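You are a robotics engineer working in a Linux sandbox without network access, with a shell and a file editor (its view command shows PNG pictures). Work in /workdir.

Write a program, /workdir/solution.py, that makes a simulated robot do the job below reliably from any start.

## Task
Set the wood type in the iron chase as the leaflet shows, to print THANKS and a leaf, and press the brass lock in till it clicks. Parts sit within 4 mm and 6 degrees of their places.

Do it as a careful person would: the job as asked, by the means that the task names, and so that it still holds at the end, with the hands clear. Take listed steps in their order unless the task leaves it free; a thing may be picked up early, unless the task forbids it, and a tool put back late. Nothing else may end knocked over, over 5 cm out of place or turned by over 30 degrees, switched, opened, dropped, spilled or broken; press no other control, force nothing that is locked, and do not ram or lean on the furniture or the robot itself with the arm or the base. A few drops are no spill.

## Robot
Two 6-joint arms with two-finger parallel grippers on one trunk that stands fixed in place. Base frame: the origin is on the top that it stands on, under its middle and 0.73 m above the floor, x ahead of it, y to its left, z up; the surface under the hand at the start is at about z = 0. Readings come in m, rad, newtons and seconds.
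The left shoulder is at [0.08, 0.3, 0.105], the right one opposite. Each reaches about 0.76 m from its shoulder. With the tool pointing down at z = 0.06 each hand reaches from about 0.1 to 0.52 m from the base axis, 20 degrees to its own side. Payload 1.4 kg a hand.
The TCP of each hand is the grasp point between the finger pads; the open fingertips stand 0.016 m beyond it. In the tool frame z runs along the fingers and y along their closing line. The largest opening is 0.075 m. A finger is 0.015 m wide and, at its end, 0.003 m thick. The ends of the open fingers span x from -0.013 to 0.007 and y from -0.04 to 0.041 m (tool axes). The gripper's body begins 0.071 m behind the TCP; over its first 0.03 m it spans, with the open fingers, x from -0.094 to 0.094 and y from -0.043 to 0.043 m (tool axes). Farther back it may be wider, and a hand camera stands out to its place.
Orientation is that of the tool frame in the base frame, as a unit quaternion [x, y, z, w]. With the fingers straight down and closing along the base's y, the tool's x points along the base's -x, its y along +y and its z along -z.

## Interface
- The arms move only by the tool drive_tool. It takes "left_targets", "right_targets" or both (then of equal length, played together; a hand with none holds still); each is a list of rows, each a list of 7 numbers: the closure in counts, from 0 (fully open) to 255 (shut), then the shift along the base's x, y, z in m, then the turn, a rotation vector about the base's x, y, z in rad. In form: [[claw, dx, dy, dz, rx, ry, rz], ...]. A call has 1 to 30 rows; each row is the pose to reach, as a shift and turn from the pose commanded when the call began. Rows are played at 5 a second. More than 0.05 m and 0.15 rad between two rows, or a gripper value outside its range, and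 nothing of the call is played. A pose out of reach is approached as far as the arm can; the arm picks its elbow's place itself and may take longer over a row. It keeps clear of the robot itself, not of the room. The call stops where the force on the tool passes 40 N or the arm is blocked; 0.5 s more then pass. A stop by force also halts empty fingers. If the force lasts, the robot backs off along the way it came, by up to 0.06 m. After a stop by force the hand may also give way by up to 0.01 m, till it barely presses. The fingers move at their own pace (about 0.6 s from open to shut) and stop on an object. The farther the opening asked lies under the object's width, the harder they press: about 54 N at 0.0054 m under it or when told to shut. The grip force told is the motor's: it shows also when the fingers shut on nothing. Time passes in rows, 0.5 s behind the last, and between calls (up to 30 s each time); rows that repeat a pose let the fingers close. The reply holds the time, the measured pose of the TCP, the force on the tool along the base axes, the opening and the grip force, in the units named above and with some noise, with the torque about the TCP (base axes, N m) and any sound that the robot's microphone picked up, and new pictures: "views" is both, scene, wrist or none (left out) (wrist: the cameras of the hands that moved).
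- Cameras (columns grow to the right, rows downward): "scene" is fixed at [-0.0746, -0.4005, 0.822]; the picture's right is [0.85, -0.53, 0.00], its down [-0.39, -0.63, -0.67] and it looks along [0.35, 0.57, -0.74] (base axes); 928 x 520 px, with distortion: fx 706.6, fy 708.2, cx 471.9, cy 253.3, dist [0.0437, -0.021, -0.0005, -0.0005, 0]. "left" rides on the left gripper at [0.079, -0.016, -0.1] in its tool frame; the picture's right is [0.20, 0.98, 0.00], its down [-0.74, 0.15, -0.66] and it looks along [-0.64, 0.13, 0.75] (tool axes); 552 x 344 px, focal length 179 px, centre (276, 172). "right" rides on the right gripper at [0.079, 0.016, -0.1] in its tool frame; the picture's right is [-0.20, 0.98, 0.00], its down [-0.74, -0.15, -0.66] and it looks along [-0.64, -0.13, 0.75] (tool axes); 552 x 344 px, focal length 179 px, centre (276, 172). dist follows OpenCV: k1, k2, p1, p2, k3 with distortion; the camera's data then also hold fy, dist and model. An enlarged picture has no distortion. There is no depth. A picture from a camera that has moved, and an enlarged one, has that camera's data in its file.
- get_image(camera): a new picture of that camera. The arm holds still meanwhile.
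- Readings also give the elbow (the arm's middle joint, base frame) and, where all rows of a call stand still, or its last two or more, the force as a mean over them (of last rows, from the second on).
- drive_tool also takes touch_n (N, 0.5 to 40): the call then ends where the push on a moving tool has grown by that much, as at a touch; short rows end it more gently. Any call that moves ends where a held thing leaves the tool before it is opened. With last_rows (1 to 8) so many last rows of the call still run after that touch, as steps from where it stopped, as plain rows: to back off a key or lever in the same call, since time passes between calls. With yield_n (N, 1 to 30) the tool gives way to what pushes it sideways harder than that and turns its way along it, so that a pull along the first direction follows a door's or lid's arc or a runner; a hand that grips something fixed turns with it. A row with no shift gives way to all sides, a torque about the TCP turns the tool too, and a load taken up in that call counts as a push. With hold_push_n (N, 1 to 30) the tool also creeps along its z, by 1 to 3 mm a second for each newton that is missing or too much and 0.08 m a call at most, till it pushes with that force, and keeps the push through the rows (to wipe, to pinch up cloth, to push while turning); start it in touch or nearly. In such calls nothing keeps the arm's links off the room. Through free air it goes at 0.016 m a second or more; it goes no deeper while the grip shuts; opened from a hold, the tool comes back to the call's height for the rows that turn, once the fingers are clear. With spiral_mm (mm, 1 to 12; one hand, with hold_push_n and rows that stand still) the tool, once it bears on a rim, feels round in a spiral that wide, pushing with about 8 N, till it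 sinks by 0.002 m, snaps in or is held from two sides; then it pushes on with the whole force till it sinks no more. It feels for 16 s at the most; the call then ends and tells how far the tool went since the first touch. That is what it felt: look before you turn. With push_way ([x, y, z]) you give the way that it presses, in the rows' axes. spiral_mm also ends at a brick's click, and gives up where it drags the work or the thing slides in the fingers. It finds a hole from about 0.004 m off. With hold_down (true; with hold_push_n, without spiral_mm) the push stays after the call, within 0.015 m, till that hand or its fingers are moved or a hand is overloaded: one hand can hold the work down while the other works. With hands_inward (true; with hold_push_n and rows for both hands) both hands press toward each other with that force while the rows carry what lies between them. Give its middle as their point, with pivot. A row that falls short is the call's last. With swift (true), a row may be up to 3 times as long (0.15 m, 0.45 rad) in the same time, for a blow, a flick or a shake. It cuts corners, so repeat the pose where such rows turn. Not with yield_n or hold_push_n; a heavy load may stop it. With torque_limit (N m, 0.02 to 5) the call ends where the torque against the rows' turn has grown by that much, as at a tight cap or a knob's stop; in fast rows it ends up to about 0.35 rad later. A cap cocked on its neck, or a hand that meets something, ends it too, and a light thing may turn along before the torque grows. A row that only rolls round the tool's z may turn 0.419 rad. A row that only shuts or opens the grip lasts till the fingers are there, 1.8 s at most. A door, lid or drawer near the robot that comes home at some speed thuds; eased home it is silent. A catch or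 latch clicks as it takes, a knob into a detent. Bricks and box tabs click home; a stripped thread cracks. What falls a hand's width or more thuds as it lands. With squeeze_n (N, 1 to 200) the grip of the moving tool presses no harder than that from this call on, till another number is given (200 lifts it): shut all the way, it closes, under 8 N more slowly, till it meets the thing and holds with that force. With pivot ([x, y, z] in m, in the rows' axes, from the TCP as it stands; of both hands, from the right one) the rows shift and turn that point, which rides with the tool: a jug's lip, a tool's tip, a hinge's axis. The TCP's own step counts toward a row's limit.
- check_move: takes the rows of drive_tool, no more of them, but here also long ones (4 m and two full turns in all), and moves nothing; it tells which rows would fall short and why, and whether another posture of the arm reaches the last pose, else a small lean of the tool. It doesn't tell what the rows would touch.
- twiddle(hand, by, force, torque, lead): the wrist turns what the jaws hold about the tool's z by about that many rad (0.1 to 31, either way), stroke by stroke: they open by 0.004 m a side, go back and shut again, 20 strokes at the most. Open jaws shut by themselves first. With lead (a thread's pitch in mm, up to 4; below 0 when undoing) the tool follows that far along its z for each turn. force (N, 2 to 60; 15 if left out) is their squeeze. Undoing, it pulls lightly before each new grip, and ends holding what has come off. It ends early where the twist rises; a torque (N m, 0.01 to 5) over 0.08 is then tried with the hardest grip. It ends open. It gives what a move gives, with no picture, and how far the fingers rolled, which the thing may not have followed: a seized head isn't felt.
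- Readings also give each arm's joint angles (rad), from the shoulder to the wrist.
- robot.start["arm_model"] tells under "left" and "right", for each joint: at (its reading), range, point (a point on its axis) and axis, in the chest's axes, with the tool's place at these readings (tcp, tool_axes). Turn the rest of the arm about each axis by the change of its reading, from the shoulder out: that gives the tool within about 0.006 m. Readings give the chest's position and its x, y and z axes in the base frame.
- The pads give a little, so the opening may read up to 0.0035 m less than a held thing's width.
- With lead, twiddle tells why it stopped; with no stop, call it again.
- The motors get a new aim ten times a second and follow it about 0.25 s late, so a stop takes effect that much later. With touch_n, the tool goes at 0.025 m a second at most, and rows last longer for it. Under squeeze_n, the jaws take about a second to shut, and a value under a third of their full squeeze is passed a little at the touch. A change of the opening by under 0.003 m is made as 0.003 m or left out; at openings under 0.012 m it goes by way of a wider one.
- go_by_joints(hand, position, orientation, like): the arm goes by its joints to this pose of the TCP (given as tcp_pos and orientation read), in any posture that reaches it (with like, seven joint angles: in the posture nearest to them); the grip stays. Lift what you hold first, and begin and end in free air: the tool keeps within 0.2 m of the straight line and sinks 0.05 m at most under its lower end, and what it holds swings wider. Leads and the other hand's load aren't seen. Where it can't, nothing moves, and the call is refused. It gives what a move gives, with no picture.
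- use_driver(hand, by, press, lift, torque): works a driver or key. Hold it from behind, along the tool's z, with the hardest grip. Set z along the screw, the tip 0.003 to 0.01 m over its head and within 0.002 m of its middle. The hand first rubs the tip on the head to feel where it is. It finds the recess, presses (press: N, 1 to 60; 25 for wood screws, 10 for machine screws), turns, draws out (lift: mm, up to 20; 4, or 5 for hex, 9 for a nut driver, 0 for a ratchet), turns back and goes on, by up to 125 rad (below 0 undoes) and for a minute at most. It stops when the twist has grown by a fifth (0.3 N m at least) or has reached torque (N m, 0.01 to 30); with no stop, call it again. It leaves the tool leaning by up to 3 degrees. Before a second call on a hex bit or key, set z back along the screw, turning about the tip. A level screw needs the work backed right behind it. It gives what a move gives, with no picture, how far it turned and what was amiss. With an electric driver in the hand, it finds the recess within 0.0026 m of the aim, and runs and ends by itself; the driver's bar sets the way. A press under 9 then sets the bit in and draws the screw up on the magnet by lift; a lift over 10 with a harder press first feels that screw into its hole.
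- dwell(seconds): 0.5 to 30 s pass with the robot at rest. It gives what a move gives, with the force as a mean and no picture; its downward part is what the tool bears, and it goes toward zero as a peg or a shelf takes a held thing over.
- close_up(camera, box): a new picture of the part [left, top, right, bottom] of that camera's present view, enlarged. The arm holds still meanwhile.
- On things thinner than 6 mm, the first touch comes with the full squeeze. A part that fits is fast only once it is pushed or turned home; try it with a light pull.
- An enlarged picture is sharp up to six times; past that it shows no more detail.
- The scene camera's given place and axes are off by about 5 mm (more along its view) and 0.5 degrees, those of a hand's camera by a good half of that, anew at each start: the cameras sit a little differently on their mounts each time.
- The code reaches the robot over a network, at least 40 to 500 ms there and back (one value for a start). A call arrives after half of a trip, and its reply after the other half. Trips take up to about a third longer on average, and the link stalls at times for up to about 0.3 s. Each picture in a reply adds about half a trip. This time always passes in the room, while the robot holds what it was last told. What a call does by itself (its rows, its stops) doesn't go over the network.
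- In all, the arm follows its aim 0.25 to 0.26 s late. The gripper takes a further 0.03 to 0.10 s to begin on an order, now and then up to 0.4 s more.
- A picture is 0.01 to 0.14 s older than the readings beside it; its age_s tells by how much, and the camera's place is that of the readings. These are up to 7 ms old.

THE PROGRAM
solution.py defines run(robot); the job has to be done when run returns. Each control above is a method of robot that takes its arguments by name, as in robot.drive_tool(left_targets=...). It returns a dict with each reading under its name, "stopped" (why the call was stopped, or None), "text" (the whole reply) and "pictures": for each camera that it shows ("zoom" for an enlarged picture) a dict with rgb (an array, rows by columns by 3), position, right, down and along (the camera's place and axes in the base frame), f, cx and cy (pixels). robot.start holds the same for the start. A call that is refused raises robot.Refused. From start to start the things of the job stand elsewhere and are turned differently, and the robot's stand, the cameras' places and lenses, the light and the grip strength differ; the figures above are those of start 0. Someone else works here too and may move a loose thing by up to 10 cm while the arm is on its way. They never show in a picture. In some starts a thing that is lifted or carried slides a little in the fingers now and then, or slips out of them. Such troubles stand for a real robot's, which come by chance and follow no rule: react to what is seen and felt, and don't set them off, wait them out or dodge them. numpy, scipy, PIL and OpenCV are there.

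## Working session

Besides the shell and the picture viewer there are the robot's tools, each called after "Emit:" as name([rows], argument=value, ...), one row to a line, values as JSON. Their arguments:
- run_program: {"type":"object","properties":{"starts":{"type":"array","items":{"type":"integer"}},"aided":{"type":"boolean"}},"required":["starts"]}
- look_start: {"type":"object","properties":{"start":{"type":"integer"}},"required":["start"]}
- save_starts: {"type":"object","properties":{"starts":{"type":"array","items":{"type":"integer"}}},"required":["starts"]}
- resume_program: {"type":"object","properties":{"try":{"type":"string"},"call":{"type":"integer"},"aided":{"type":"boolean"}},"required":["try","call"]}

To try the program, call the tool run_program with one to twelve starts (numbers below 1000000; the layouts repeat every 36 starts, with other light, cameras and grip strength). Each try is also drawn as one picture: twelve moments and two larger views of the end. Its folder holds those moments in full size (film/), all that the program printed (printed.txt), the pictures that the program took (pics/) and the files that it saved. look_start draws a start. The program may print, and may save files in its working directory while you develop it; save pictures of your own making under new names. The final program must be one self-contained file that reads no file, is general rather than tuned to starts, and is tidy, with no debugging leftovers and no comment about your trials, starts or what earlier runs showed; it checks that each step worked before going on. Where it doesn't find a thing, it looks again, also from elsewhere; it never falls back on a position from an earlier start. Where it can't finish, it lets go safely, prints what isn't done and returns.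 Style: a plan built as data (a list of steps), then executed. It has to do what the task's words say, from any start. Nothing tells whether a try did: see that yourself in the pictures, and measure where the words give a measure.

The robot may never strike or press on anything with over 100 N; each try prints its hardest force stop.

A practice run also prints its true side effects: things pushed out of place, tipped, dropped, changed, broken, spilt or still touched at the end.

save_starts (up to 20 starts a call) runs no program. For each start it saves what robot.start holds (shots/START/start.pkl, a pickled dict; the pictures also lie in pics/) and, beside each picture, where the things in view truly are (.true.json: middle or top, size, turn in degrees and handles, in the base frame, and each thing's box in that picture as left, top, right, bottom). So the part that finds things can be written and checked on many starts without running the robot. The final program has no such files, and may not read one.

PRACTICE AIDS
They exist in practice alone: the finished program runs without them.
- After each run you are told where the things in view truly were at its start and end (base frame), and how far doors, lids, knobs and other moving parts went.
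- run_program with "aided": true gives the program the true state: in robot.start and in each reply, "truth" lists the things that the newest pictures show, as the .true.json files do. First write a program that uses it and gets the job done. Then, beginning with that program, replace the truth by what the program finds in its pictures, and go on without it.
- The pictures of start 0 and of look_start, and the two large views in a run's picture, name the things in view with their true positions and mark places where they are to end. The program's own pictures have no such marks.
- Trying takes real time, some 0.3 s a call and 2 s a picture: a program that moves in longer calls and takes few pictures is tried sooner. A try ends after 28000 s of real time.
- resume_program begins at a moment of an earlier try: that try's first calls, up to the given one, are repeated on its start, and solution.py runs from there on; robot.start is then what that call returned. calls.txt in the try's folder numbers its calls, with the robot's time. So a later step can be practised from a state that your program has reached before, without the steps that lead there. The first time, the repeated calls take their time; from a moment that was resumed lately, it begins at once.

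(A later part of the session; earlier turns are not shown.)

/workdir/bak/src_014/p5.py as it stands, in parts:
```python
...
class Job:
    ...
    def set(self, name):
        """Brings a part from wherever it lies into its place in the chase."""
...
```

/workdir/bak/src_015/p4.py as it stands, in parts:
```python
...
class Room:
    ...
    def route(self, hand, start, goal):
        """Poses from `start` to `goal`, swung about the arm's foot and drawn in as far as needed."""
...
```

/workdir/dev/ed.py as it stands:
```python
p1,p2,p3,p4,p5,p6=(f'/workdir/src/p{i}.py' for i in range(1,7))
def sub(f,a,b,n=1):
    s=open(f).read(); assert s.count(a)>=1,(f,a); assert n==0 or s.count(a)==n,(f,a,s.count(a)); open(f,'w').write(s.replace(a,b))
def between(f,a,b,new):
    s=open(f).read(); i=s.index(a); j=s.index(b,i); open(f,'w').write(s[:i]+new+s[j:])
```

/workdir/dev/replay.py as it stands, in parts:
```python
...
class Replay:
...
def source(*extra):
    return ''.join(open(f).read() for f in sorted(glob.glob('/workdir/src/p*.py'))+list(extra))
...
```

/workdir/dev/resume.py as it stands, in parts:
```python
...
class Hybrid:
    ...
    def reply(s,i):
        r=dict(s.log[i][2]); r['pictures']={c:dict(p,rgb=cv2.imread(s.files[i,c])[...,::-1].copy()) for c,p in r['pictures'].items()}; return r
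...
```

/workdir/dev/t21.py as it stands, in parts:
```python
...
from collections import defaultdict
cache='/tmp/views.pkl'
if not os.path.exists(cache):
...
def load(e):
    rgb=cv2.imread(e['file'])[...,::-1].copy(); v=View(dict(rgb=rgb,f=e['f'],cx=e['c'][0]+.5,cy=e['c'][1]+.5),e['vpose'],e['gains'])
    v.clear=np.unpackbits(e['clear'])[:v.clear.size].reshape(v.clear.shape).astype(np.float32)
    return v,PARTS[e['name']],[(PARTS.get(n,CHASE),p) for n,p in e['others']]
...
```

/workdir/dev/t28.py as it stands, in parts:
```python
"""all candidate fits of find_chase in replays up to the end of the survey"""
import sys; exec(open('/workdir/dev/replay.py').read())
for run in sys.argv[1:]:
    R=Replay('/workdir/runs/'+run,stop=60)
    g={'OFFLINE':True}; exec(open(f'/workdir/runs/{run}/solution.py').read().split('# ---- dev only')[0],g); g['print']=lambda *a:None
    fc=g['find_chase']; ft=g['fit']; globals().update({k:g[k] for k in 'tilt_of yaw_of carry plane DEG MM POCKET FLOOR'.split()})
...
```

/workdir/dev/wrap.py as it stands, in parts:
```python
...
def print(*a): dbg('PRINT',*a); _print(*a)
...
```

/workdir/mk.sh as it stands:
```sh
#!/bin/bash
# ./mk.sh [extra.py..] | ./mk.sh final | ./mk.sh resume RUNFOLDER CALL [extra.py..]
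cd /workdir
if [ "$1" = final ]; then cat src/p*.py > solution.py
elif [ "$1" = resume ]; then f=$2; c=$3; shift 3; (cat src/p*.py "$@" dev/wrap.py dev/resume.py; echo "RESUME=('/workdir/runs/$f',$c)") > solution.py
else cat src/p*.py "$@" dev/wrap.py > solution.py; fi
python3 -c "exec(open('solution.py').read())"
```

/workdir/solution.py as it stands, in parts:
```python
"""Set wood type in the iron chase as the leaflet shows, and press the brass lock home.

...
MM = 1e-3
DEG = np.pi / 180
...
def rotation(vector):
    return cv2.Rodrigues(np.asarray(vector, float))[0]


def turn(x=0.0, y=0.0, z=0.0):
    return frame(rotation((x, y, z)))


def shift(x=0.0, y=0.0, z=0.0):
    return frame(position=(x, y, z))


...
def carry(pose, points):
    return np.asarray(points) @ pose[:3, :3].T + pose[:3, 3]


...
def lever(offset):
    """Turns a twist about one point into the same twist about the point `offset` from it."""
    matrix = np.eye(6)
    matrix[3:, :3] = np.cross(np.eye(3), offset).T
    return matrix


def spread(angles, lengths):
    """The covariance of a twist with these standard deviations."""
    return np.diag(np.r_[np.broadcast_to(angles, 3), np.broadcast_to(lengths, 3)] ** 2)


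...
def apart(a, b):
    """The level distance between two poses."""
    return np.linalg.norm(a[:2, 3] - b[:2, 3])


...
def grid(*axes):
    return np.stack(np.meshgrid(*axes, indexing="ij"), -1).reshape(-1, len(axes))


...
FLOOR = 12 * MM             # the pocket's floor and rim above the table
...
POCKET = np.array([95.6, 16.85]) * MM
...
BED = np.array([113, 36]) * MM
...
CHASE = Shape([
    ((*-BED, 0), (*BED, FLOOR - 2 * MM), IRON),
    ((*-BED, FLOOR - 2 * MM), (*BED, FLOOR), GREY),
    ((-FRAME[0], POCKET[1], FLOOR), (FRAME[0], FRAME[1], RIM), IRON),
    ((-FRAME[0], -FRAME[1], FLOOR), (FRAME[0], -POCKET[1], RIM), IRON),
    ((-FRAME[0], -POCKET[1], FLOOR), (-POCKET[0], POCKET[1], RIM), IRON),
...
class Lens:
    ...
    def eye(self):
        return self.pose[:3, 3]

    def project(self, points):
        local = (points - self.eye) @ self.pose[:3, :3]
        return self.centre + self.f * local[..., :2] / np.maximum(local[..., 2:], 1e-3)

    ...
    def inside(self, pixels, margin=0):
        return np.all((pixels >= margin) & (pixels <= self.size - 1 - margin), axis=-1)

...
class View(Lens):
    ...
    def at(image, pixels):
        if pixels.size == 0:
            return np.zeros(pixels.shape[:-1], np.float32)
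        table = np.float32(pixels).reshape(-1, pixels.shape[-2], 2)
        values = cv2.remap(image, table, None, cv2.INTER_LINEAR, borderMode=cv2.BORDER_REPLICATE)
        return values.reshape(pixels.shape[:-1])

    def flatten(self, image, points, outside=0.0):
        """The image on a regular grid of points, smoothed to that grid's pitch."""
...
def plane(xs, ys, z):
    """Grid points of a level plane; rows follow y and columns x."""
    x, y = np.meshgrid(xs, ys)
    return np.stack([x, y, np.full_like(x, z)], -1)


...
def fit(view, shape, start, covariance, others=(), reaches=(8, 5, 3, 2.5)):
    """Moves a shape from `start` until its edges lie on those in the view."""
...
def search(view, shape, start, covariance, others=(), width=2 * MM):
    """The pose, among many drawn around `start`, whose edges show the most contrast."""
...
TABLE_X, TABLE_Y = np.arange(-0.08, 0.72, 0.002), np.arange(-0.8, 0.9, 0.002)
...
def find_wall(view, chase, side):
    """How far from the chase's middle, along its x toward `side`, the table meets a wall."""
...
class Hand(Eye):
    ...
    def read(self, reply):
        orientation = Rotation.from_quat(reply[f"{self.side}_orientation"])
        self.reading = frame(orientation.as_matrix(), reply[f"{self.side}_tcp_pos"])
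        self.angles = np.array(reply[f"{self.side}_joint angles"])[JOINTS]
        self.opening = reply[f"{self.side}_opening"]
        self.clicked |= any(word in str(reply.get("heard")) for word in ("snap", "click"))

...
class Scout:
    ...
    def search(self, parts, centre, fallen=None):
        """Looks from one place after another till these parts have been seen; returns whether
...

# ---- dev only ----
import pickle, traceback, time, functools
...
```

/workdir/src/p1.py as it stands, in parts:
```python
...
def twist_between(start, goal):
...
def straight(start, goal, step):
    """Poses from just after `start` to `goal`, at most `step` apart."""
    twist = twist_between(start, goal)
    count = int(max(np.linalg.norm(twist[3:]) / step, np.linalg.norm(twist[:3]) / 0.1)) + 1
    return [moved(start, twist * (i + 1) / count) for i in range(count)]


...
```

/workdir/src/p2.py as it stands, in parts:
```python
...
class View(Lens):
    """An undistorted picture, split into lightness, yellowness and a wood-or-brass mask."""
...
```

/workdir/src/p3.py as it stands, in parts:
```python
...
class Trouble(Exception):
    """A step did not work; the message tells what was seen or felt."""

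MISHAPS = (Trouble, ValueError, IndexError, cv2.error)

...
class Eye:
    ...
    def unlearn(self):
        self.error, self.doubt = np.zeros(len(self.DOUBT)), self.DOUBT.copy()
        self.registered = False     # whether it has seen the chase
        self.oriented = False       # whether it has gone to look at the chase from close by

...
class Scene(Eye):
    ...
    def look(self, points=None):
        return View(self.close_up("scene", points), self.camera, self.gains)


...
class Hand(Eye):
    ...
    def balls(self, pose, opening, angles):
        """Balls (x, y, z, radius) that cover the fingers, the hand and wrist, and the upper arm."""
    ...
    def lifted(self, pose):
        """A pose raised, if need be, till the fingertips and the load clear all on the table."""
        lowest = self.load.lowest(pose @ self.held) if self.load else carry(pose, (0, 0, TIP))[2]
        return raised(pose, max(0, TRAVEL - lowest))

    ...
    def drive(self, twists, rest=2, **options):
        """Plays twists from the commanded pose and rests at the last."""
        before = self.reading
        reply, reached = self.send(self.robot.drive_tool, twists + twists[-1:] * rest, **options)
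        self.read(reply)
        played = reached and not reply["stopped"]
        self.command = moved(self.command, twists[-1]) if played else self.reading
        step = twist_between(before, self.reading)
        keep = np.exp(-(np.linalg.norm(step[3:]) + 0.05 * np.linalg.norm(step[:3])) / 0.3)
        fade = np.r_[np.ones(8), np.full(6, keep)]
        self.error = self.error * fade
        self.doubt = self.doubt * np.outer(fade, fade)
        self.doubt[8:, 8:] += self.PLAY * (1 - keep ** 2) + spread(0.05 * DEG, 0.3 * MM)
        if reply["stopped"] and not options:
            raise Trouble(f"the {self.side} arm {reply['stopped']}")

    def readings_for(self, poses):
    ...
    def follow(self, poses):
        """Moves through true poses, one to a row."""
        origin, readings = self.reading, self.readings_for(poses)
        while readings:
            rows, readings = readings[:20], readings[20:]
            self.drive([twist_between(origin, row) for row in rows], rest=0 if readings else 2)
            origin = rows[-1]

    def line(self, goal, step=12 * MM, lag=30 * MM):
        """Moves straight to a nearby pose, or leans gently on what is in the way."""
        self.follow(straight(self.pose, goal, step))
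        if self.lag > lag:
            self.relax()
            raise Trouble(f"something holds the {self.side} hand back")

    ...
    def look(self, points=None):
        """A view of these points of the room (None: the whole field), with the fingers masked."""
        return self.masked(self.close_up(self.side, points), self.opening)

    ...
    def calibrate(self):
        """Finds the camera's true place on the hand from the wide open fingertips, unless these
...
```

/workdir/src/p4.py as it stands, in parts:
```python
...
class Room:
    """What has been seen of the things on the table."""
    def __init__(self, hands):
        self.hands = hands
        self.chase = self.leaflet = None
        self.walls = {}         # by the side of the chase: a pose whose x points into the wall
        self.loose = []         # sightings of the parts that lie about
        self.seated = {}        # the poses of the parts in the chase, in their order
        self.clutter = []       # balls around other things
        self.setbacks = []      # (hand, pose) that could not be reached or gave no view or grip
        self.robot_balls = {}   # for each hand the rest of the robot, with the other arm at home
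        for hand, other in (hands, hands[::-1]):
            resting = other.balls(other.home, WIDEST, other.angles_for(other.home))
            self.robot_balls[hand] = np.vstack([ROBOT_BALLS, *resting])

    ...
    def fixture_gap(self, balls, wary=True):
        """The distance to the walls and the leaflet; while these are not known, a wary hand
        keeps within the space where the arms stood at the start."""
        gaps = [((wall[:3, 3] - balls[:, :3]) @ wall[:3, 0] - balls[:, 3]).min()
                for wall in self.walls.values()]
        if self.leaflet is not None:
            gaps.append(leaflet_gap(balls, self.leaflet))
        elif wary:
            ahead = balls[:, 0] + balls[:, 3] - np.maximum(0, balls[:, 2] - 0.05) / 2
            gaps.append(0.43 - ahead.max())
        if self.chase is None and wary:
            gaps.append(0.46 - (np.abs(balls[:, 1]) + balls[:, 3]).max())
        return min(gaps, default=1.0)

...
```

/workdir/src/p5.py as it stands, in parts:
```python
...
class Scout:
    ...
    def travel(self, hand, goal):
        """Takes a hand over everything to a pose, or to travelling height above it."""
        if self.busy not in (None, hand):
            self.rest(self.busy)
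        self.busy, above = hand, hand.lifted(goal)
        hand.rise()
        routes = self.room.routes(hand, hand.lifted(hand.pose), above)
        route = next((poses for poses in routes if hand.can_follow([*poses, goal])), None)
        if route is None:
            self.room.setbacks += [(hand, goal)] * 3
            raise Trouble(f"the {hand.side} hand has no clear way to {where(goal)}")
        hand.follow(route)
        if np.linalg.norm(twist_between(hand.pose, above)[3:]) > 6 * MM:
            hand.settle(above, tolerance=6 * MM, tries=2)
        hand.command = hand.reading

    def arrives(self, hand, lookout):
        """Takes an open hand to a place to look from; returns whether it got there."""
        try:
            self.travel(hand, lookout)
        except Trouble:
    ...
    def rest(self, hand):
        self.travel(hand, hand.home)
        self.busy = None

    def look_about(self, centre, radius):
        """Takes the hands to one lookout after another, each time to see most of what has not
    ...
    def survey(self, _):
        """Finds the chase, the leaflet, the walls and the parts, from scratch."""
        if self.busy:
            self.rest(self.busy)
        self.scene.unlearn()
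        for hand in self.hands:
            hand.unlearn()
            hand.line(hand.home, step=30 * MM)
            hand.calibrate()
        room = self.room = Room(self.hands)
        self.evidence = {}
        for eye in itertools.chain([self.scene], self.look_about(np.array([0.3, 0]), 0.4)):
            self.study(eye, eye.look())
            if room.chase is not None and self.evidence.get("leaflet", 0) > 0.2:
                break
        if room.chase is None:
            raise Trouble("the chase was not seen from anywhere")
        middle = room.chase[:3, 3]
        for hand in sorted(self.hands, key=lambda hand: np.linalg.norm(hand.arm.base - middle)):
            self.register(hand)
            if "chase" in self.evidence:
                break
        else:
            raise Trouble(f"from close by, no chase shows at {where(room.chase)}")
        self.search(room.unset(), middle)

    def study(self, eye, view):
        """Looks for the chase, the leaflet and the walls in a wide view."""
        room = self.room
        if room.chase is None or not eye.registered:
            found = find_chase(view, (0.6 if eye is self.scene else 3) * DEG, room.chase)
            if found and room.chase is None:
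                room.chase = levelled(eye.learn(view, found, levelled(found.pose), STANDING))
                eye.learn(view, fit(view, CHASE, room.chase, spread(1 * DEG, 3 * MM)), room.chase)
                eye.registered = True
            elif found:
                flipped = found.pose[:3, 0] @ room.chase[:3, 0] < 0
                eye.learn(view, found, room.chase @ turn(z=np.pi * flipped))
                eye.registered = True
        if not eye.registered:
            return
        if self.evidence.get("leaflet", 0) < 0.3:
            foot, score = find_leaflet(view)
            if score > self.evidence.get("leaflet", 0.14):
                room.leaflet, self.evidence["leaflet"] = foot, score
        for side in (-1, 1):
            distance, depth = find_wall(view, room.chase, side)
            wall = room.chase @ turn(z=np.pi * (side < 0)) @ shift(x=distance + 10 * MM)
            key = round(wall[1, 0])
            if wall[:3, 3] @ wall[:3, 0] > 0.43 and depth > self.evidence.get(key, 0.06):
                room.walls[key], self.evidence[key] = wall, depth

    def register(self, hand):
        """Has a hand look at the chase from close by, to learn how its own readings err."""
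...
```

```bash
cd /workdir && python3 - <<'EOF'
import pickle,numpy as np
L=pickle.load(open('runs/031_start366/log.pkl','rb'))
print(np.round(L[0][2]['arm_model']['left']['range'],2).tolist())
for i in list(range(60,92)):
    n,kw,r=L[i]
    if n=='drive_tool': print(i,list(kw)[0][:5],len(list(kw.values())[0]),r['left_tcp_pos'],r['left_joint angles'],r['left_force'],(r['stopped'] or '')[:30])
EOF
```

```text
[[-2.58, 3.02], [-1.54, 2.06], [0.0, 0.0], [0.03, 3.05], [-1.54, 1.54], [0.03, 3.11], [-2.06, 2.06]]
62 right 8 [0.256, 0.2945, 0.1083] [0.005, -0.113, 0.0, 2.0, 1.26, 1.545, 0.01] [0.6, 0.1, -0.5] 
64 left_ 13 [0.1997, 0.4454, 0.1077] [-0.648, -0.147, 0.0, 2.032, 1.279, 1.557, -0.869] [0.4, -0.9, 0.5] stopped in row 8 (left hand): 
66 left_ 20 [0.1872, 0.4115, 0.1192] [-0.656, -0.129, 0.0, 1.995, 1.391, 1.553, -0.318] [0.5, -0.6, 1.1] stopped in row 8 (left hand): 
68 left_ 11 [0.1752, 0.4128, 0.1267] [-0.654, -0.12, 0.0, 1.972, 1.47, 1.548, -0.546] [1.0, -2.1, -0.2] stopped in row 4 (left hand): 
70 left_ 20 [0.1737, 0.4031, 0.1295] [-0.665, -0.122, 0.0, 1.97, 1.484, 1.56, -0.29] [-0.2, -1.5, 1.0] stopped in row 6 (left hand): 
72 left_ 22 [0.1657, 0.3912, 0.1414] [-0.67, -0.103, 0.0, 1.937, 1.574, 1.571, -0.133] [0.8, -0.6, 1.5] stopped in row 5 (left hand): 
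74 left_ 20 [0.1704, 0.3817, 0.1413] [-0.675, -0.11, 0.0, 1.944, 1.576, 1.58, 0.155] [-0.1, -0.7, 0.0] stopped in row 8 (left hand): 
85 left_ 2 [0.1706, 0.3818, 0.1411] [-0.675, -0.11, 0.0, 1.946, 1.574, 1.58, 0.155] [0.3, -0.3, 1.0] 
91 left_ 2 [0.1706, 0.3818, 0.1411] [-0.675, -0.11, 0.0, 1.946, 1.574, 1.58, 0.155] [0.9, -0.4, 0.4] 
```

View /workdir/runs/031_start366/film.png

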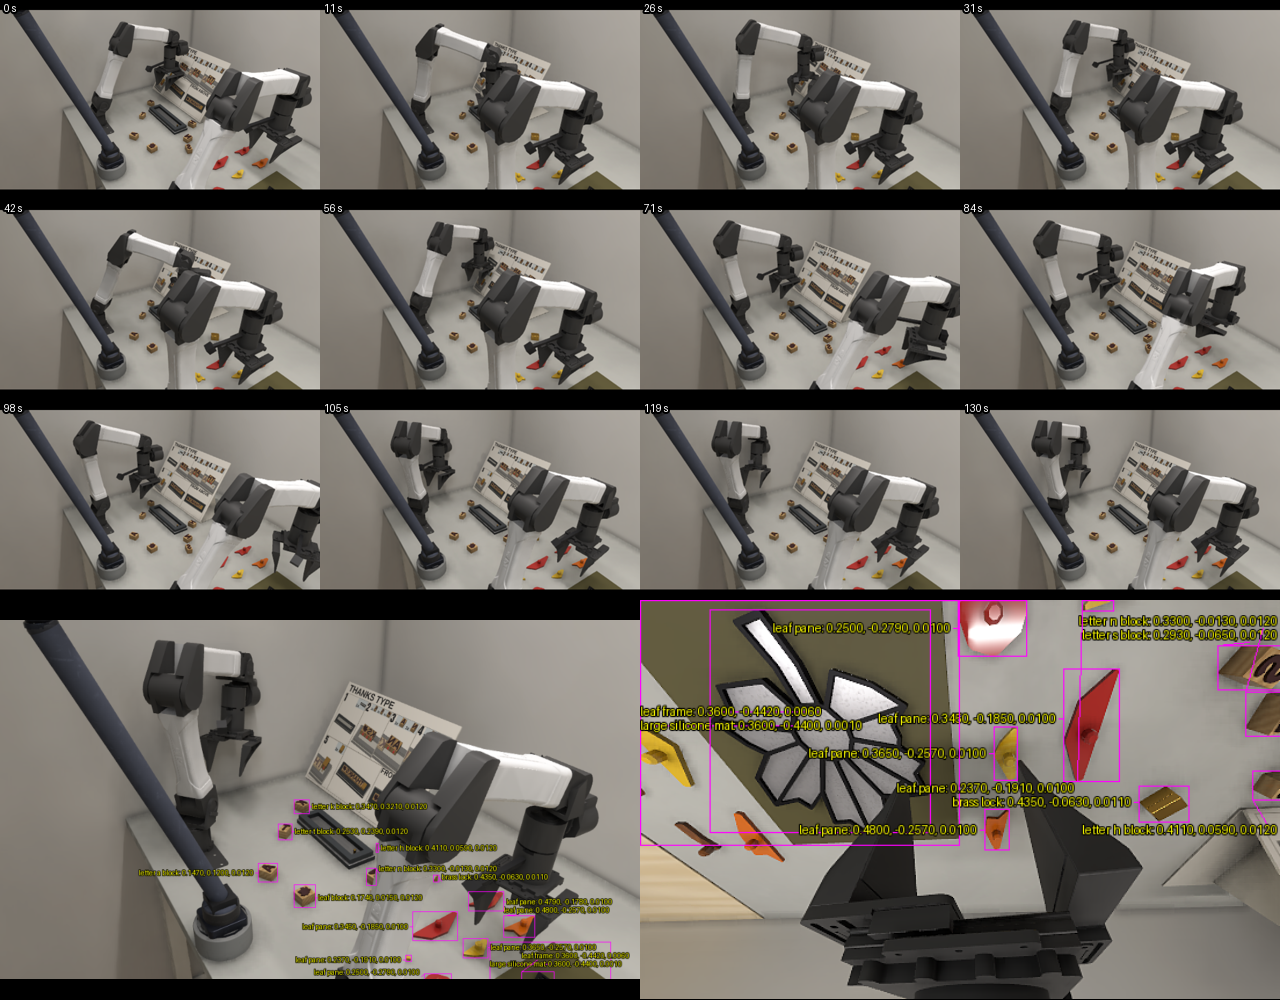

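```bash
cd /workdir && cat > /tmp/e.py <<'EOF'
exec(open('/workdir/dev/ed.py').read())
between(p2,"def find_chase(","def find_wall(",'''def dark_frames(view):
    """The few poses on the table at which something like the chase's dark frame shows."""
    dark = np.clip(3 - 4.5 * view.light / view.level, -1, 1) * view.clear
    dark = view.flatten(dark, plane(TABLE_X[::2], TABLE_Y[::2], 15 * MM))
    steps, yaws = np.arange(-36, 37) * 0.004, np.arange(-180, 0, 5) * DEG
    scores = []
    for yaw in yaws:
        local = np.abs(plane(steps, steps, 0) @ rotation((0, 0, yaw)))[..., :2]
        pocket, iron, around = ((local < half).all(-1) for half in (POCKET, BED, BED + 0.03))
        ring, outside = iron & ~pocket, around & ~iron
        pattern = np.float32(ring / ring.sum() - outside / outside.sum())
        scores.append(cv2.filter2D(dark, -1, pattern, borderType=cv2.BORDER_CONSTANT))
    top = np.max(scores, axis=0)
    peaks = np.argwhere((top == maximum_filter(top, 15)) & (top > 0.45))
    return [shift(TABLE_X[2 * column], TABLE_Y[2 * row])
            @ turn(z=yaws[np.argmax([score[row, column] for score in scores])])
            for row, column in sorted(peaks, key=lambda peak: -top[tuple(peak)])[:6]]


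def is_empty(view, chase):
    """Whether no wood shows in a chase's pocket, as it does in the leaflet's drawings."""
    floor = grid(np.arange(-80, 70, 4) * MM, np.arange(-6, 7, 3) * MM, [FLOOR])
    pixels = view.project(carry(chase, floor))
    shown = view.inside(pixels) * view.at(view.clear, pixels)
    return view.at(view.wood, pixels) @ shown < 0.25 * shown.sum()


def find_chase(view, tilt, near=None):
    """The chase in a view whose own tilt is uncertain by `tilt`, or None.  It must show clearly
    and empty, unless it is `near` a known pose."""
    fits, reaches = [], (5, 4, 3, 2.5)
    for start in dark_frames(view):
        swing = lever(start[:3, 3] - view.eye)
        covariance = (swing @ spread((tilt, tilt, 1e-4), 1e-4) @ swing.T
                      + spread((0.2 * DEG, 0.2 * DEG, 3 * DEG), (7 * MM, 7 * MM, 4 * MM)))
        covariance[3:5, :] *= 0.5
        covariance[:, 3:5] *= 0.5
        covariance[3:5, 3:5] += np.eye(2) * (6 * MM) ** 2
        pose = search(view, CHASE, start, covariance, width=3 * MM)
        found = fit(view, CHASE, pose, 4 * covariance, reaches=reaches)
        fits.append(found)
        if 0.6 < found.support < 0.95:      # only its long sides may have been matched
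            fits += [fit(view, CHASE, found.pose @ shift(x=slide), 4 * covariance, reaches=reaches)
                     for slide in np.array([-48, -32, -16, 16, 32, 48]) * MM]
    if near is None:
        fits = [found for found in fits
                if found.support > 0.86 and found.count > 300 and is_empty(view, found.pose)]
    else:
        fits = [found for found in fits if found.support > 0.7 and found.count > 150
                and apart(found.pose, near) < 0.13]
    return max(fits, key=lambda found: found.support, default=None)


''')
EOF
python3 /tmp/e.py; cat > dev/t29.py <<'EOF'
"""collects the unregistered wide views of surveys -> /tmp/views/*.pkl"""
import sys; exec(open('/workdir/dev/replay.py').read())
os.makedirs('/tmp/views',exist_ok=True)
for run in sys.argv[1:]:
    try: R=Replay('/workdir/runs/'+run,stop=62)
    except Exception as e: print(run,e); continue
    g={'OFFLINE':True}; exec(open(f'/workdir/runs/{run}/solution.py').read().split('# ---- dev only')[0],g); g['print']=lambda *a:None
    true=[t['centre'] for l in R.log for t in l[2].get('truth') or [] if t['name']=='iron chase']
    if not true: continue
    init=g['View'].__init__
    def wrapped(s,picture,pose,gains,init=init): init(s,picture,pose,gains); s.args=(picture,pose,gains)
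    g['View'].__init__=wrapped
    st=g['Scout'].study; out=[]
    def study(s,eye,view,st=st):
        if not eye.registered: out.append((R.i,getattr(eye,'side','scene'),view.args,view.clear>0.5))
        return st(s,eye,view)
    g['Scout'].study=study
    def stop(*a,**k): raise End
    g['Job'].set=stop
    if '366' not in run: g['Scout'].search=stop
    try: g['run'](R)
    except End as e: pass
    except Exception as e: print(run,repr(e))
    pickle.dump((true[0],out),open(f'/tmp/views/{run}.pkl','wb'))
EOF
A=$(ls runs | grep -E '^(026|028|029)'); B=$(ls runs | grep -E '^(025|030|031)'); (python3 dev/t29.py $A > /tmp/o1.txt 2>&1 &); time python3 dev/t29.py $B; cat /tmp/o1.txt; ls /tmp/views | wc -l
```

```text
47
real	2m7.423s
user	2m5.044s
sys	0m1.307s
```

```bash
cd /workdir && cat > dev/t30.py <<'EOF'
import sys,time; exec(open('/workdir/dev/replay.py').read())
g={'OFFLINE':True}; exec(source(),g); globals().update({k:g[k] for k in 'tilt_of yaw_of DEG MM View'.split()})
ft=g['fit']; k=int(sys.argv[1])
for f in sorted(glob.glob('/tmp/views/*.pkl'))[k::2]:
    true,views=pickle.load(open(f,'rb')); text=''
    for i,side,args,clear in views:
        v=View(*args); v.clear=clear.astype(np.float32); fits=[]
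        g['fit']=lambda *a,**k:(fits.append(ft(*a,**k)),fits[-1])[1]
        t0=time.time(); r=g['find_chase'](v,(0.6 if side=='scene' else 3)*DEG); dt=time.time()-t0
        off=lambda f:(f.pose[:2,3]-true[:2])/MM
        false=[f for f in fits if np.hypot(*off(f))>100 and f.count>200 and f.support>0.75 and g['is_empty'](v,f.pose)]
        near=[f for f in fits if np.hypot(*off(f))<100 and f.count>150]
        b=r or max(near,key=lambda f:f.support,default=None)
        text+=f" {i}{side[0]}:"+(f"{'' if r else '~'}{b.support:.2f}/{b.count}({off(b)[0]:.0f},{off(b)[1]:.0f})" if b else '-')+''.join(f' FALSE{f.support:.2f}/{f.count}' for f in false[:1])+(f' {dt:.0f}s' if dt>3 else '')
    print(os.path.basename(f)[:-4].replace('_start','/'),text,flush=True)
EOF
(python3 dev/t30.py 0 > /tmp/o1.txt 2>&1 &); python3 dev/t30.py 1 > /tmp/o2.txt 2>&1; sleep 15; cat /tmp/o1.txt /tmp/o2.txt | sort
```

```text
025/36  5s:1.00/1179(8,-2) 9l:1.00/972(1,-16)
025/38  5s:0.98/1154(7,-4) 9l:1.00/978(-5,2)
025/39  5s:~0.68/484(6,2) 9l:1.00/965(4,-5)
025/41  5s:0.99/1042(21,-8) 8l:1.00/991(-0,0)
025/42  5s:0.99/1166(-4,11) 9l:1.00/950(-2,-1)
025/44  5s:0.99/1161(3,-4) 9l:1.00/963(-6,16)
025/45  5s:~0.82/970(12,8) 9l:1.00/989(7,-11)
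025/48  5s:1.00/1084(2,-5) 9l:1.00/957(-4,6)
025/49  5s:0.94/568(-4,-7) 9l:1.00/948(-2,-4)
025/50  5s:1.00/1178(5,5) 9l:1.00/974(-4,0)
025/52  5s:1.00/1179(3,0) 9l:1.00/972(0,-11)
025/53  5s:1.00/1174(11,-1) 9l:1.00/987(1,-7)
026/37  5s:1.00/1179(1,5) 8l:1.00/961(-3,5)
026/40  5s:1.00/597(0,4) 8l:1.00/947(1,16)
026/43  5s:1.00/757(-6,8) 9l:1.00/861(2,14)
026/46  5s:- 9l:- 10s:- 16s:0.99/763(-3,13) 22s:0.98/503(-3,12) 28s:0.98/753(-3,12) 33r:- 34s:- 38r:- 39s:- 43r:- 44s:- 48r:- 49s:- 53r:~0.56/276(10,-7) 54s:- 61s:0.98/503(-3,12)
026/47  5s:1.00/1175(14,9) 9l:1.00/982(-2,-6)
026/51  5s:1.00/642(-3,-5) 10l:1.00/971(-5,7)
026/54  5s:0.99/638(-4,-6) 9l:1.00/877(-7,-1)
026/55  5s:1.00/1174(5,-2) 9l:1.00/951(2,-1)
026/81  5s:1.00/1174(13,5) 9l:1.00/948(16,-13)
026/85  5s:0.95/1116(-6,2) 9l:1.00/928(-2,-5)
026/88  5s:1.00/1179(6,-4) 8l:1.00/976(1,-11)
026/89  5s:1.00/1084(0,3) 8l:1.00/933(1,-9)
028/118  5s:0.99/1014(-0,16) 9l:- 13l:1.00/956(-0,4)
028/46  5s:- 9l:- 10s:- 15l:0.87/511(-10,-1) 16s:0.93/545(-4,12) 19l:1.00/941(-6,7)
028/82  5s:0.99/541(2,10) 9l:1.00/958(-2,3)
028/89  5s:1.00/1078(0,3) 8l:1.00/935(2,-9)
029/154  5s:0.99/1046(3,1) 9l:1.00/947(-0,4)
029/190  5s:~0.77/393(-22,-1) 9l:- 10s:~0.60/309(-41,-55) 14l:0.99/759(-10,-2) 15s:0.99/504(-20,5) 19l:1.00/928(-3,7)
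029/46  5s:- 9l:- 10s:- 15l:0.88/517(-10,-2) 16s:0.93/473(-4,11) 19l:1.00/936(-6,6)
029/91  5s:1.00/1169(6,4) 9l:1.00/981(1,-1)
030/226  5s:1.00/1087(7,12) 9l:1.00/960(-1,3)
030/262  5s:~0.66/339(-7,6) 10l:- 11s:- 16l:0.99/762(-13,-3) 17s:0.99/767(-7,6) 20l:1.00/920(-4,7)
030/46  5s:- 9l:- 10s:- 15l:0.89/522(-10,-0) 16s:0.91/465(-4,12) 19l:1.00/940(-5,5)
031/360  5s:1.00/1056(10,4) 9l:1.00/982(1,-17)
031/361  5s:1.00/1180(4,-5) 8l:1.00/972(-3,6)
031/362  5s:0.98/1142(-1,10) 9l:1.00/970(-5,1)
031/363  5s:0.98/1144(5,-4) 9l:0.99/947(16,-9)
031/364  5s:1.00/1055(-4,0) 8l:1.00/963(2,15)
031/365  5s:1.00/1180(-1,-0) 9l:1.00/949(-0,0)
031/366  5s:- 10l:- 11s:- 15l:1.00/452(-3,0) 16s:- 19l:1.00/555(-4,8) 22l:1.00/340(-2,8) 25l:1.00/1023(-4,6) 29l:- 30s:- 34l:- 35s:- 41r:~0.49/266(0,-57) 45r:- 46s:0.99/1153(-4,3) 49r:- 50s:0.99/1152(-4,3) 54r:- 55s:0.98/1150(-4,3) 59r:- 60s:0.99/1152(-2,6)
031/367  5s:1.00/1022(11,1) 9l:1.00/989(-2,16)
031/368  5s:0.99/1166(6,6) 9l:1.00/985(-7,15)
031/369  5s:1.00/846(6,-1) 9l:1.00/880(7,-11) FALSE0.83/266
031/371  5s:0.95/1123(7,7) 8l:1.00/981(-2,-6)
031/372  5s:0.99/1170(-2,10) 9l:1.00/965(-6,5)
```

```bash
cd /workdir && grep -ho "STOPPED.*" runs/*/dbg.txt | sed 's/[0-9.]\+/N/g' | sort | uniq -c | sort -rn | cut -c1-220 | head; cat > /tmp/e.py <<'EOF'
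exec(open('/workdir/dev/ed.py').read())
sub(p3,'''MISHAPS = (''','''class Blocked(Trouble):
    """A moving arm has met something."""


MISHAPS = (''')
sub(p3,'''            raise Trouble(f"the {self.side} arm {reply['stopped']}")
''','''            met = any(word in reply["stopped"] for word in ("blocked", "force"))
            raise (Blocked if met else Trouble)(f"the {self.side} arm {reply['stopped']}")
''')
sub(p5,'''        routes = self.room.routes(hand, hand.lifted(hand.pose), above)
''','''        start = hand.lifted(hand.pose)
        routes = self.room.routes(hand, start, above)
''')
sub(p5,'''        hand.follow(route)
''','''        try:
            hand.follow(route)
        except Blocked:
            self.room.setbacks += [(hand, goal)] * 3
            reached = np.argmin([np.linalg.norm(twist_between(hand.pose, pose)) for pose in route])
            back = [start, *route[:reached]][::-1]
            hand.follow(straight(hand.pose, back[0], 30 * MM) + back[1:])
            raise
''')
between(p5,'''        if self.busy:
            self.rest(self.busy)
        self.scene.unlearn()''','''        for eye in itertools.chain([self.scene], self.look_about(''','''        room = self.room = Room(self.hands)
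        self.evidence = {}
        for eye in (self.scene, *self.hands):
            eye.unlearn()
        self.study(self.scene, self.scene.look())
        if self.busy:
            self.rest(self.busy)
        for hand in self.hands:
            hand.line(hand.home, step=30 * MM)
            hand.calibrate()
''')
sub(p5,'''                room.walls[key], self.evidence[key] = wall, depth
''','''                room.walls[key], self.evidence[key] = wall, depth
        room.overseen |= eye is self.scene
''')
sub(p4,'''        self.walls = {}         # by the side of the chase: a pose whose x points into the wall
''','''        self.walls = {}         # on the left (1), on the right (-1): a pose whose x points into it
        self.overseen = False   # whether the scene camera has looked for the walls
''')
sub(p4,'''        keeps within the space where the arms stood at the start."""''','''        keeps within the space where the arms stood at the start, or close to the chase."""''')
sub(p4,'''        if self.chase is None and wary:
            gaps.append(0.46 - (np.abs(balls[:, 1]) + balls[:, 3]).max())
''','''        if wary and not self.overseen:
            for side in {-1, 1} - set(self.walls):
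                bound = 0.46 if self.chase is None else max(0.46, side * self.chase[1, 3] + 0.3)
                gaps.append(bound - (side * balls[:, 1] + balls[:, 3]).max())
''')
EOF
python3 /tmp/e.py; awk 'length>100 {print FILENAME": "FNR}' src/p*.py; ./mk.sh; sed -n '/def travel/,/def arrives/p;/def survey/,/def register/p' src/p5.py; grep -B3 -A14 "stays on the chase" runs/031_start363/dbg.txt | cut -c1-200 | head -5; awk '/===== leaf/{f=1} /===== S/{f=0} f' runs/031_start363/dbg.txt | cut -c1-175 | head -50
```

```text
      6 STOPPED stopped in row N (left hand): the held thing left the tool; the commanded pose is now the measured one
      6 STOPPED stopped in row N (left hand): the arm was blocked (forearm on something outside); the commanded pose is now the measured one
      1 STOPPED stopped in row N (right hand): the held thing left the tool; the commanded pose is now the measured one
      1 STOPPED stopped in row N (right hand): the force on the tool passed its limit at N N (the readings are from after the stop); the commanded pose is now the measured one
    def travel(self, hand, goal):
        """Takes a hand over everything to a pose, or to travelling height above it."""
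        if self.busy not in (None, hand):
            self.rest(self.busy)
        self.busy, above = hand, hand.lifted(goal)
        hand.rise()
        start = hand.lifted(hand.pose)
        routes = self.room.routes(hand, start, above)
        route = next((poses for poses in routes if hand.can_follow([*poses, goal])), None)
        if route is None:
            self.room.setbacks += [(hand, goal)] * 3
            raise Trouble(f"the {hand.side} hand has no clear way to {where(goal)}")
        try:
            hand.follow(route)
        except Blocked:
            self.room.setbacks += [(hand, goal)] * 3
            reached = np.argmin([np.linalg.norm(twist_between(hand.pose, pose)) for pose in route])
            back = [start, *route[:reached]][::-1]
            hand.follow(straight(hand.pose, back[0], 30 * MM) + back[1:])
            raise
        if np.linalg.norm(twist_between(hand.pose, above)[3:]) > 6 * MM:
            hand.settle(above, tolerance=6 * MM, tries=2)
        hand.command = hand.reading

    def arrives(self, hand, lookout):
    def survey(self, _):
        """Finds the chase, the leaflet, the walls and the parts, from scratch."""
        room = self.room = Room(self.hands)
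        self.evidence = {}
        for eye in (self.scene, *self.hands):
            eye.unlearn()
        self.study(self.scene, self.scene.look())
        if self.busy:
            self.rest(self.busy)
        for hand in self.hands:
            hand.line(hand.home, step=30 * MM)
            hand.calibrate()
        for eye in itertools.chain([self.scene], self.look_about(np.array([0.3, 0]), 0.4)):
            self.study(eye, eye.look())
            if room.chase is not None and self.evidence.get("leaflet", 0) > 0.2:
                break
        if room.chase is None:
            raise Trouble("the chase was not seen from anywhere")
        middle = room.chase[:3, 3]
        for hand in sorted(self.hands, key=lambda hand: np.linalg.norm(hand.arm.base - middle)):
            self.register(hand)
            if "chase" in self.evidence:
                break
        else:
            raise Trouble(f"from close by, no chase shows at {where(room.chase)}")
        self.search(room.unset(), middle)

    def study(self, eye, view):
        """Looks for the chase, the leaflet and the walls in a wide view."""
        room = self.room
        if room.chase is None or not eye.registered:
            found = find_chase(view, (0.6 if eye is self.scene else 3) * DEG, room.chase)
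            if found and room.chase is None:
                room.chase = levelled(eye.learn(view, found, levelled(found.pose), STANDING))
                eye.learn(view, fit(view, CHASE, room.chase, spread(1 * DEG, 3 * MM)), room.chase)
                eye.registered = True
            elif found:
                flipped = found.pose[:3, 0] @ room.chase[:3, 0] < 0
                eye.learn(view, found, room.chase @ turn(z=np.pi * flipped))
                eye.registered = True
        if not eye.registered:
            return
        if self.evidence.get("leaflet", 0) < 0.3:
            foot, score = find_leaflet(view)
            if score > self.evidence.get("leaflet", 0.14):
                room.leaflet, self.evidence["leaflet"] = foot, score
        for side in (-1, 1):
            distance, depth = find_wall(view, room.chase, side)
            wall = room.chase @ turn(z=np.pi * (side < 0)) @ shift(x=distance + 10 * MM)
            key = round(wall[1, 0])
            if wall[:3, 3] @ wall[:3, 0] > 0.43 and depth > self.evidence.get(key, 0.06):
                room.walls[key], self.evidence[key] = wall, depth
        room.overseen |= eye is self.scene

    def register(self, hand):
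[118]   watch ch:0.92/314 inch [  0.9  -0.2   0.2 -71.2   1.2  23.0] held [ 0.2  0.1  0.7  0.5 -2.5  2.3] lag [-1.9  0.1 -8.7]
[120]   watch ch:0.93/301 inch [  1.3  -0.1   0.0 -71.4   1.5  22.9] held [ 0.2  0.1  0.7  0.5 -2.5  2.3] lag [ -3.7  -0.1 -10.5]
[122]   watch ch:0.92/297 inch [  1.8   0.1  -0.0 -71.5   1.9  22.9] held [ 0.2  0.1  0.7  0.4 -2.5  2.2] lag [ -5.7  -0.3 -12.4]
[125] PRINT leaf: the leaf stays on the chase's rim; trying again
[130]   is_free True (250,234,0 0d t0)
[20] ===== leaf 
[21] plan leaf (264,179,0 -60d t0) left y0 lean0 w32/32 g8 c0 e0.0 via None cpu 5
[28]   id left {leaf0.79 A0.59} leaf:0.98/254 -> leaf 0.89 (261,167,-1 -59d t1) TRUE leaf [259 179  12] -60d t0
[31]   id left {leaf0.87 A0.64} leaf:0.96/270 -> leaf 0.91 (261,167,0 -60d t1) TRUE leaf [259 179  12] -60d t0
[34]   id left {leaf0.85 A0.65} leaf:0.97/271 -> leaf 0.91 (262,167,-0 -60d t0) TRUE leaf [259 179  12] -60d t0
[41]   watch leaf:0.94/266 leaf:0.91/168 LIFTED 0.0312 (261,165,48 -61d t0) held [ 0.2 -0.1  0.8  0.3 -2.5  2.4] lag [-1.0  1.5  2.4]
[46]   watch ch:0.99/492 ch:0.98/351 inch [  0.6  -0.2  -0.3 -84.8  10.5  51.8] held [ 0.2 -0.1  0.8  0.3 -2.5  2.4] lag [0.0 0.0 0.0]
[48]   watch ch:0.92/310 inch [ -0.4  -0.4   0.3 -73.5  -1.8  41.6] held [ 0.2 -0.1  0.8  0.3 -2.5  2.4] lag [ 1.5 -0.8 -1.1]
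[50]   watch ch:0.94/348 inch [ -0.5  -0.4   0.2 -71.9   0.7  35.3] held [ 0.2 -0.1  0.8  0.3 -2.5  2.4] lag [ 0.5 -0.8 -2.2]
[52]   watch ch:0.94/307 inch [ -0.6  -0.5   0.2 -71.9  -0.7  29.7] held [ 0.2 -0.1  0.8  0.3 -2.5  2.4] lag [ 0.9 -0.8 -2.0]
[54]   watch ch:0.93/310 inch [ -0.5  -0.6   0.2 -71.2   0.1  28.7] held [ 0.2 -0.0  0.8  0.4 -2.5  2.3] lag [ 0.6  0.1 -2.7]
[56]   watch ch:0.92/301 inch [ -0.1  -0.6   0.2 -71.0   1.1  23.0] held [ 0.2  0.0  0.8  0.4 -2.5  2.3] lag [-0.7 -0.2 -7.3]
[58]   watch ch:0.92/312 inch [  0.3  -0.5   0.2 -71.0   1.1  23.0] held [ 0.2  0.0  0.8  0.4 -2.5  2.3] lag [-2.2 -0.3 -9.1]
[60]   watch ch:0.92/315 inch [  0.6  -0.5   0.1 -71.0   1.2  22.8] held [ 0.2  0.0  0.8  0.4 -2.5  2.3] lag [ -3.5  -0.1 -10.8]
[62]   watch ch:0.93/302 inch [  1.2  -0.5  -0.1 -71.3   1.6  22.7] held [ 0.2  0.0  0.8  0.4 -2.5  2.3] lag [ -5.3  -0.5 -12.7]
[66]   watch ch:0.95/317 inch [  1.2  -0.4  -0.2 -72.1   1.0  31.3] held [ 0.2  0.1  0.8  0.4 -2.5  2.3] lag [ 1.2 -0.8  2.5]
[68]   watch ch:0.94/335 inch [  0.8  -0.2   0.3 -71.8   0.9  42.2] held [ 0.2  0.1  0.8  0.4 -2.5  2.3] lag [ 0.9 -0.4  0.7]
[70]   watch ch:0.96/313 inch [  0.8  -0.2   0.3 -71.9  -0.7  36.5] held [ 0.2  0.0  0.7  0.4 -2.5  2.3] lag [ 1.5 -0.4 -1.7]
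[72]   watch ch:0.94/311 inch [  0.9  -0.2   0.3 -71.4   0.6  30.3] held [ 0.2  0.0  0.7  0.4 -2.5  2.2] lag [ 0.7  0.0 -1.8]
[74]   watch ch:0.94/296 inch [  0.5  -0.2   0.3 -71.6  -1.1  28.0] held [ 0.2  0.0  0.7  0.4 -2.5  2.2] lag [ 1.5  0.1 -1.7]
[76]   watch ch:0.93/302 inch [  0.7  -0.3   0.3 -71.3   0.0  26.7] held [ 0.2  0.1  0.7  0.5 -2.5  2.2] lag [ 1.1  0.2 -1.5]
[78]   watch ch:0.93/322 inch [  1.0  -0.3   0.3 -71.1   1.8  22.9] held [ 0.2  0.1  0.7  0.5 -2.5  2.2] lag [-0.8  0.2 -6.1]
[80]   watch ch:0.92/300 inch [  1.6  -0.2   0.1 -71.1   1.9  22.7] held [ 0.2  0.1  0.7  0.5 -2.5  2.2] lag [-3.0  0.2 -7.8]
[82]   watch ch:0.93/302 inch [  2.1  -0.1   0.0 -71.2   1.9  22.7] held [ 0.2  0.1  0.7  0.5 -2.5  2.2] lag [-5.2  0.0 -9.6]
[84]   watch ch:0.92/299 inch [  2.6  -0.1  -0.1 -71.3   2.0  22.8] held [ 0.2  0.1  0.7  0.5 -2.5  2.2] lag [ -7.7  -0.1 -11.8]
[88]   watch ch:0.95/316 inch [  2.8  -0.0  -0.0 -71.7   0.3  32.1] held [ 0.2  0.1  0.7  0.5 -2.5  2.2] lag [ 1.6 -0.4  1.7]
[90]   watch ch:0.93/338 inch [  0.8  -0.1  -0.1 -71.6   2.4  43.5] held [ 0.2  0.1  0.7  0.5 -2.5  2.2] lag [ 0.5 -1.1 -1.1]
[92]   watch ch:0.96/344 inch [  0.7  -0.2  -0.1 -71.8   0.8  35.7] held [ 0.2  0.1  0.7  0.5 -2.5  2.2] lag [-0.2 -0.9 -2.7]
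[94]   watch ch:0.94/304 inch [  0.7  -0.1  -0.1 -71.9  -0.4  30.5] held [ 0.2  0.1  0.7  0.5 -2.5  2.2] lag [-0.1 -0.7 -3.3]
[96]   watch ch:0.95/298 inch [  0.7  -0.1  -0.1 -71.8  -0.4  27.5] held [ 0.2  0.1  0.7  0.5 -2.5  2.2] lag [ 0.2 -0.8 -2.7]
[98]   watch ch:0.93/297 inch [  0.9  -0.1  -0.1 -71.8   0.4  23.6] held [ 0.2  0.1  0.7  0.5 -2.5  2.2] lag [-0.7 -1.1 -8.1]
[100]   watch ch:0.93/296 inch [  0.9  -0.1  -0.1 -71.8   0.4  23.6] held [ 0.2  0.1  0.7  0.5 -2.5  2.2] lag [ -1.3  -0.8 -10.0]
[102]   watch ch:0.93/299 inch [  1.0  -0.1   0.4 -71.9   0.2  23.5] held [ 0.2  0.1  0.7  0.5 -2.5  2.2] lag [ -1.7  -0.9 -11.8]
[104]   watch ch:0.94/300 inch [  1.2   0.0   0.1 -71.8   0.3  23.6] held [ 0.2  0.1  0.7  0.5 -2.5  2.3] lag [ -2.0  -0.6 -13.8]
[108]   watch ch:0.94/301 inch [  1.0   0.1   0.3 -72.4  -1.6  34.1] held [ 0.2  0.1  0.7  0.5 -2.5  2.3] lag [ 2.3 -0.5  0.8]
[110]   watch ch:0.90/336 inch [  0.4  -0.3   0.1 -71.4   1.7  42.4] held [ 0.2  0.1  0.7  0.5 -2.5  2.2] lag [ 1.4 -0.1 -1.0]
[112]   watch ch:0.95/341 inch [  0.2  -0.1  -0.1 -71.5  -0.1  35.0] held [ 0.2  0.1  0.7  0.4 -2.5  2.2] lag [ 1.5 -0.6 -1.8]
[114]   watch ch:0.94/305 inch [  0.3  -0.2  -0.2 -71.4  -0.4  30.3] held [ 0.2  0.1  0.7  0.5 -2.5  2.2] lag [ 1.3 -0.3 -2.2]
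[116]   watch ch:0.92/298 inch [  0.3  -0.1  -0.1 -71.2   1.2  23.2] held [ 0.2  0.1  0.7  0.5 -2.5  2.2] lag [-0.4 -0.3 -6.9]
[118]   watch ch:0.92/314 inch [  0.9  -0.2   0.2 -71.2   1.2  23.0] held [ 0.2  0.1  0.7  0.5 -2.5  2.3] lag [-1.9  0.1 -8.7]
[120]   watch ch:0.93/301 inch [  1.3  -0.1   0.0 -71.4   1.5  22.9] held [ 0.2  0.1  0.7  0.5 -2.5  2.3] lag [ -3.7  -0.1 -10.5]
[122]   watch ch:0.92/297 inch [  1.8   0.1  -0.0 -71.5   1.9  22.9] held [ 0.2  0.1  0.7  0.4 -2.5  2.2] lag [ -5.7  -0.3 -12.4]
[125] PRINT leaf: the leaf stays on the chase's rim; trying again
[130]   is_free True (250,234,0 0d t0)
[136] plan leaf (250,231,0 -1d t0) left y0 lean0 w32/32 g8 c0 e0.0 via None cpu 10
[143]   id left {leaf0.84 K0.60} leaf:0.96/263 -> leaf 0.88 (236,234,11 -0d t1) TRUE leaf [233 228  12] 0d t0
[146]   id left leaf:0.94/250 {leaf0.82 K0.67} leaf:0.94/250 K:0.53/134 <0.85t0 0.78t0 0.66t18> leaf:0.96/300 leaf:0.75/190 leaf:0.95/251 leaf:0.52/134 leaf:0.94/253 leaf:0.75
[148]   id left leaf:0.94/247 {leaf0.74 K0.68} leaf:0.94/247 K:0.49/140 <0.79t0 0.77t0 0.65t18> leaf:0.94/247 leaf:0.76/195 leaf:0.94/246 leaf:0.73/188 leaf:0.94/262 leaf:0.52
[153]   watch leaf:0.93/242 LIFTED 0.0308 (236,233,52 -0d t1) held [-0.3 -0.5 -0.2 -1.0  0.3 -1.0] lag [2.8 0.8 1.4]
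[157]   watch ch:0.98/473 ch:0.97/335 inch [ -0.5  -1.8   0.1 -71.6   2.3  42.1] held [-0.3 -0.5 -0.2 -0.9  0.3 -1.0] lag [0.0 0.0 0.0]
```

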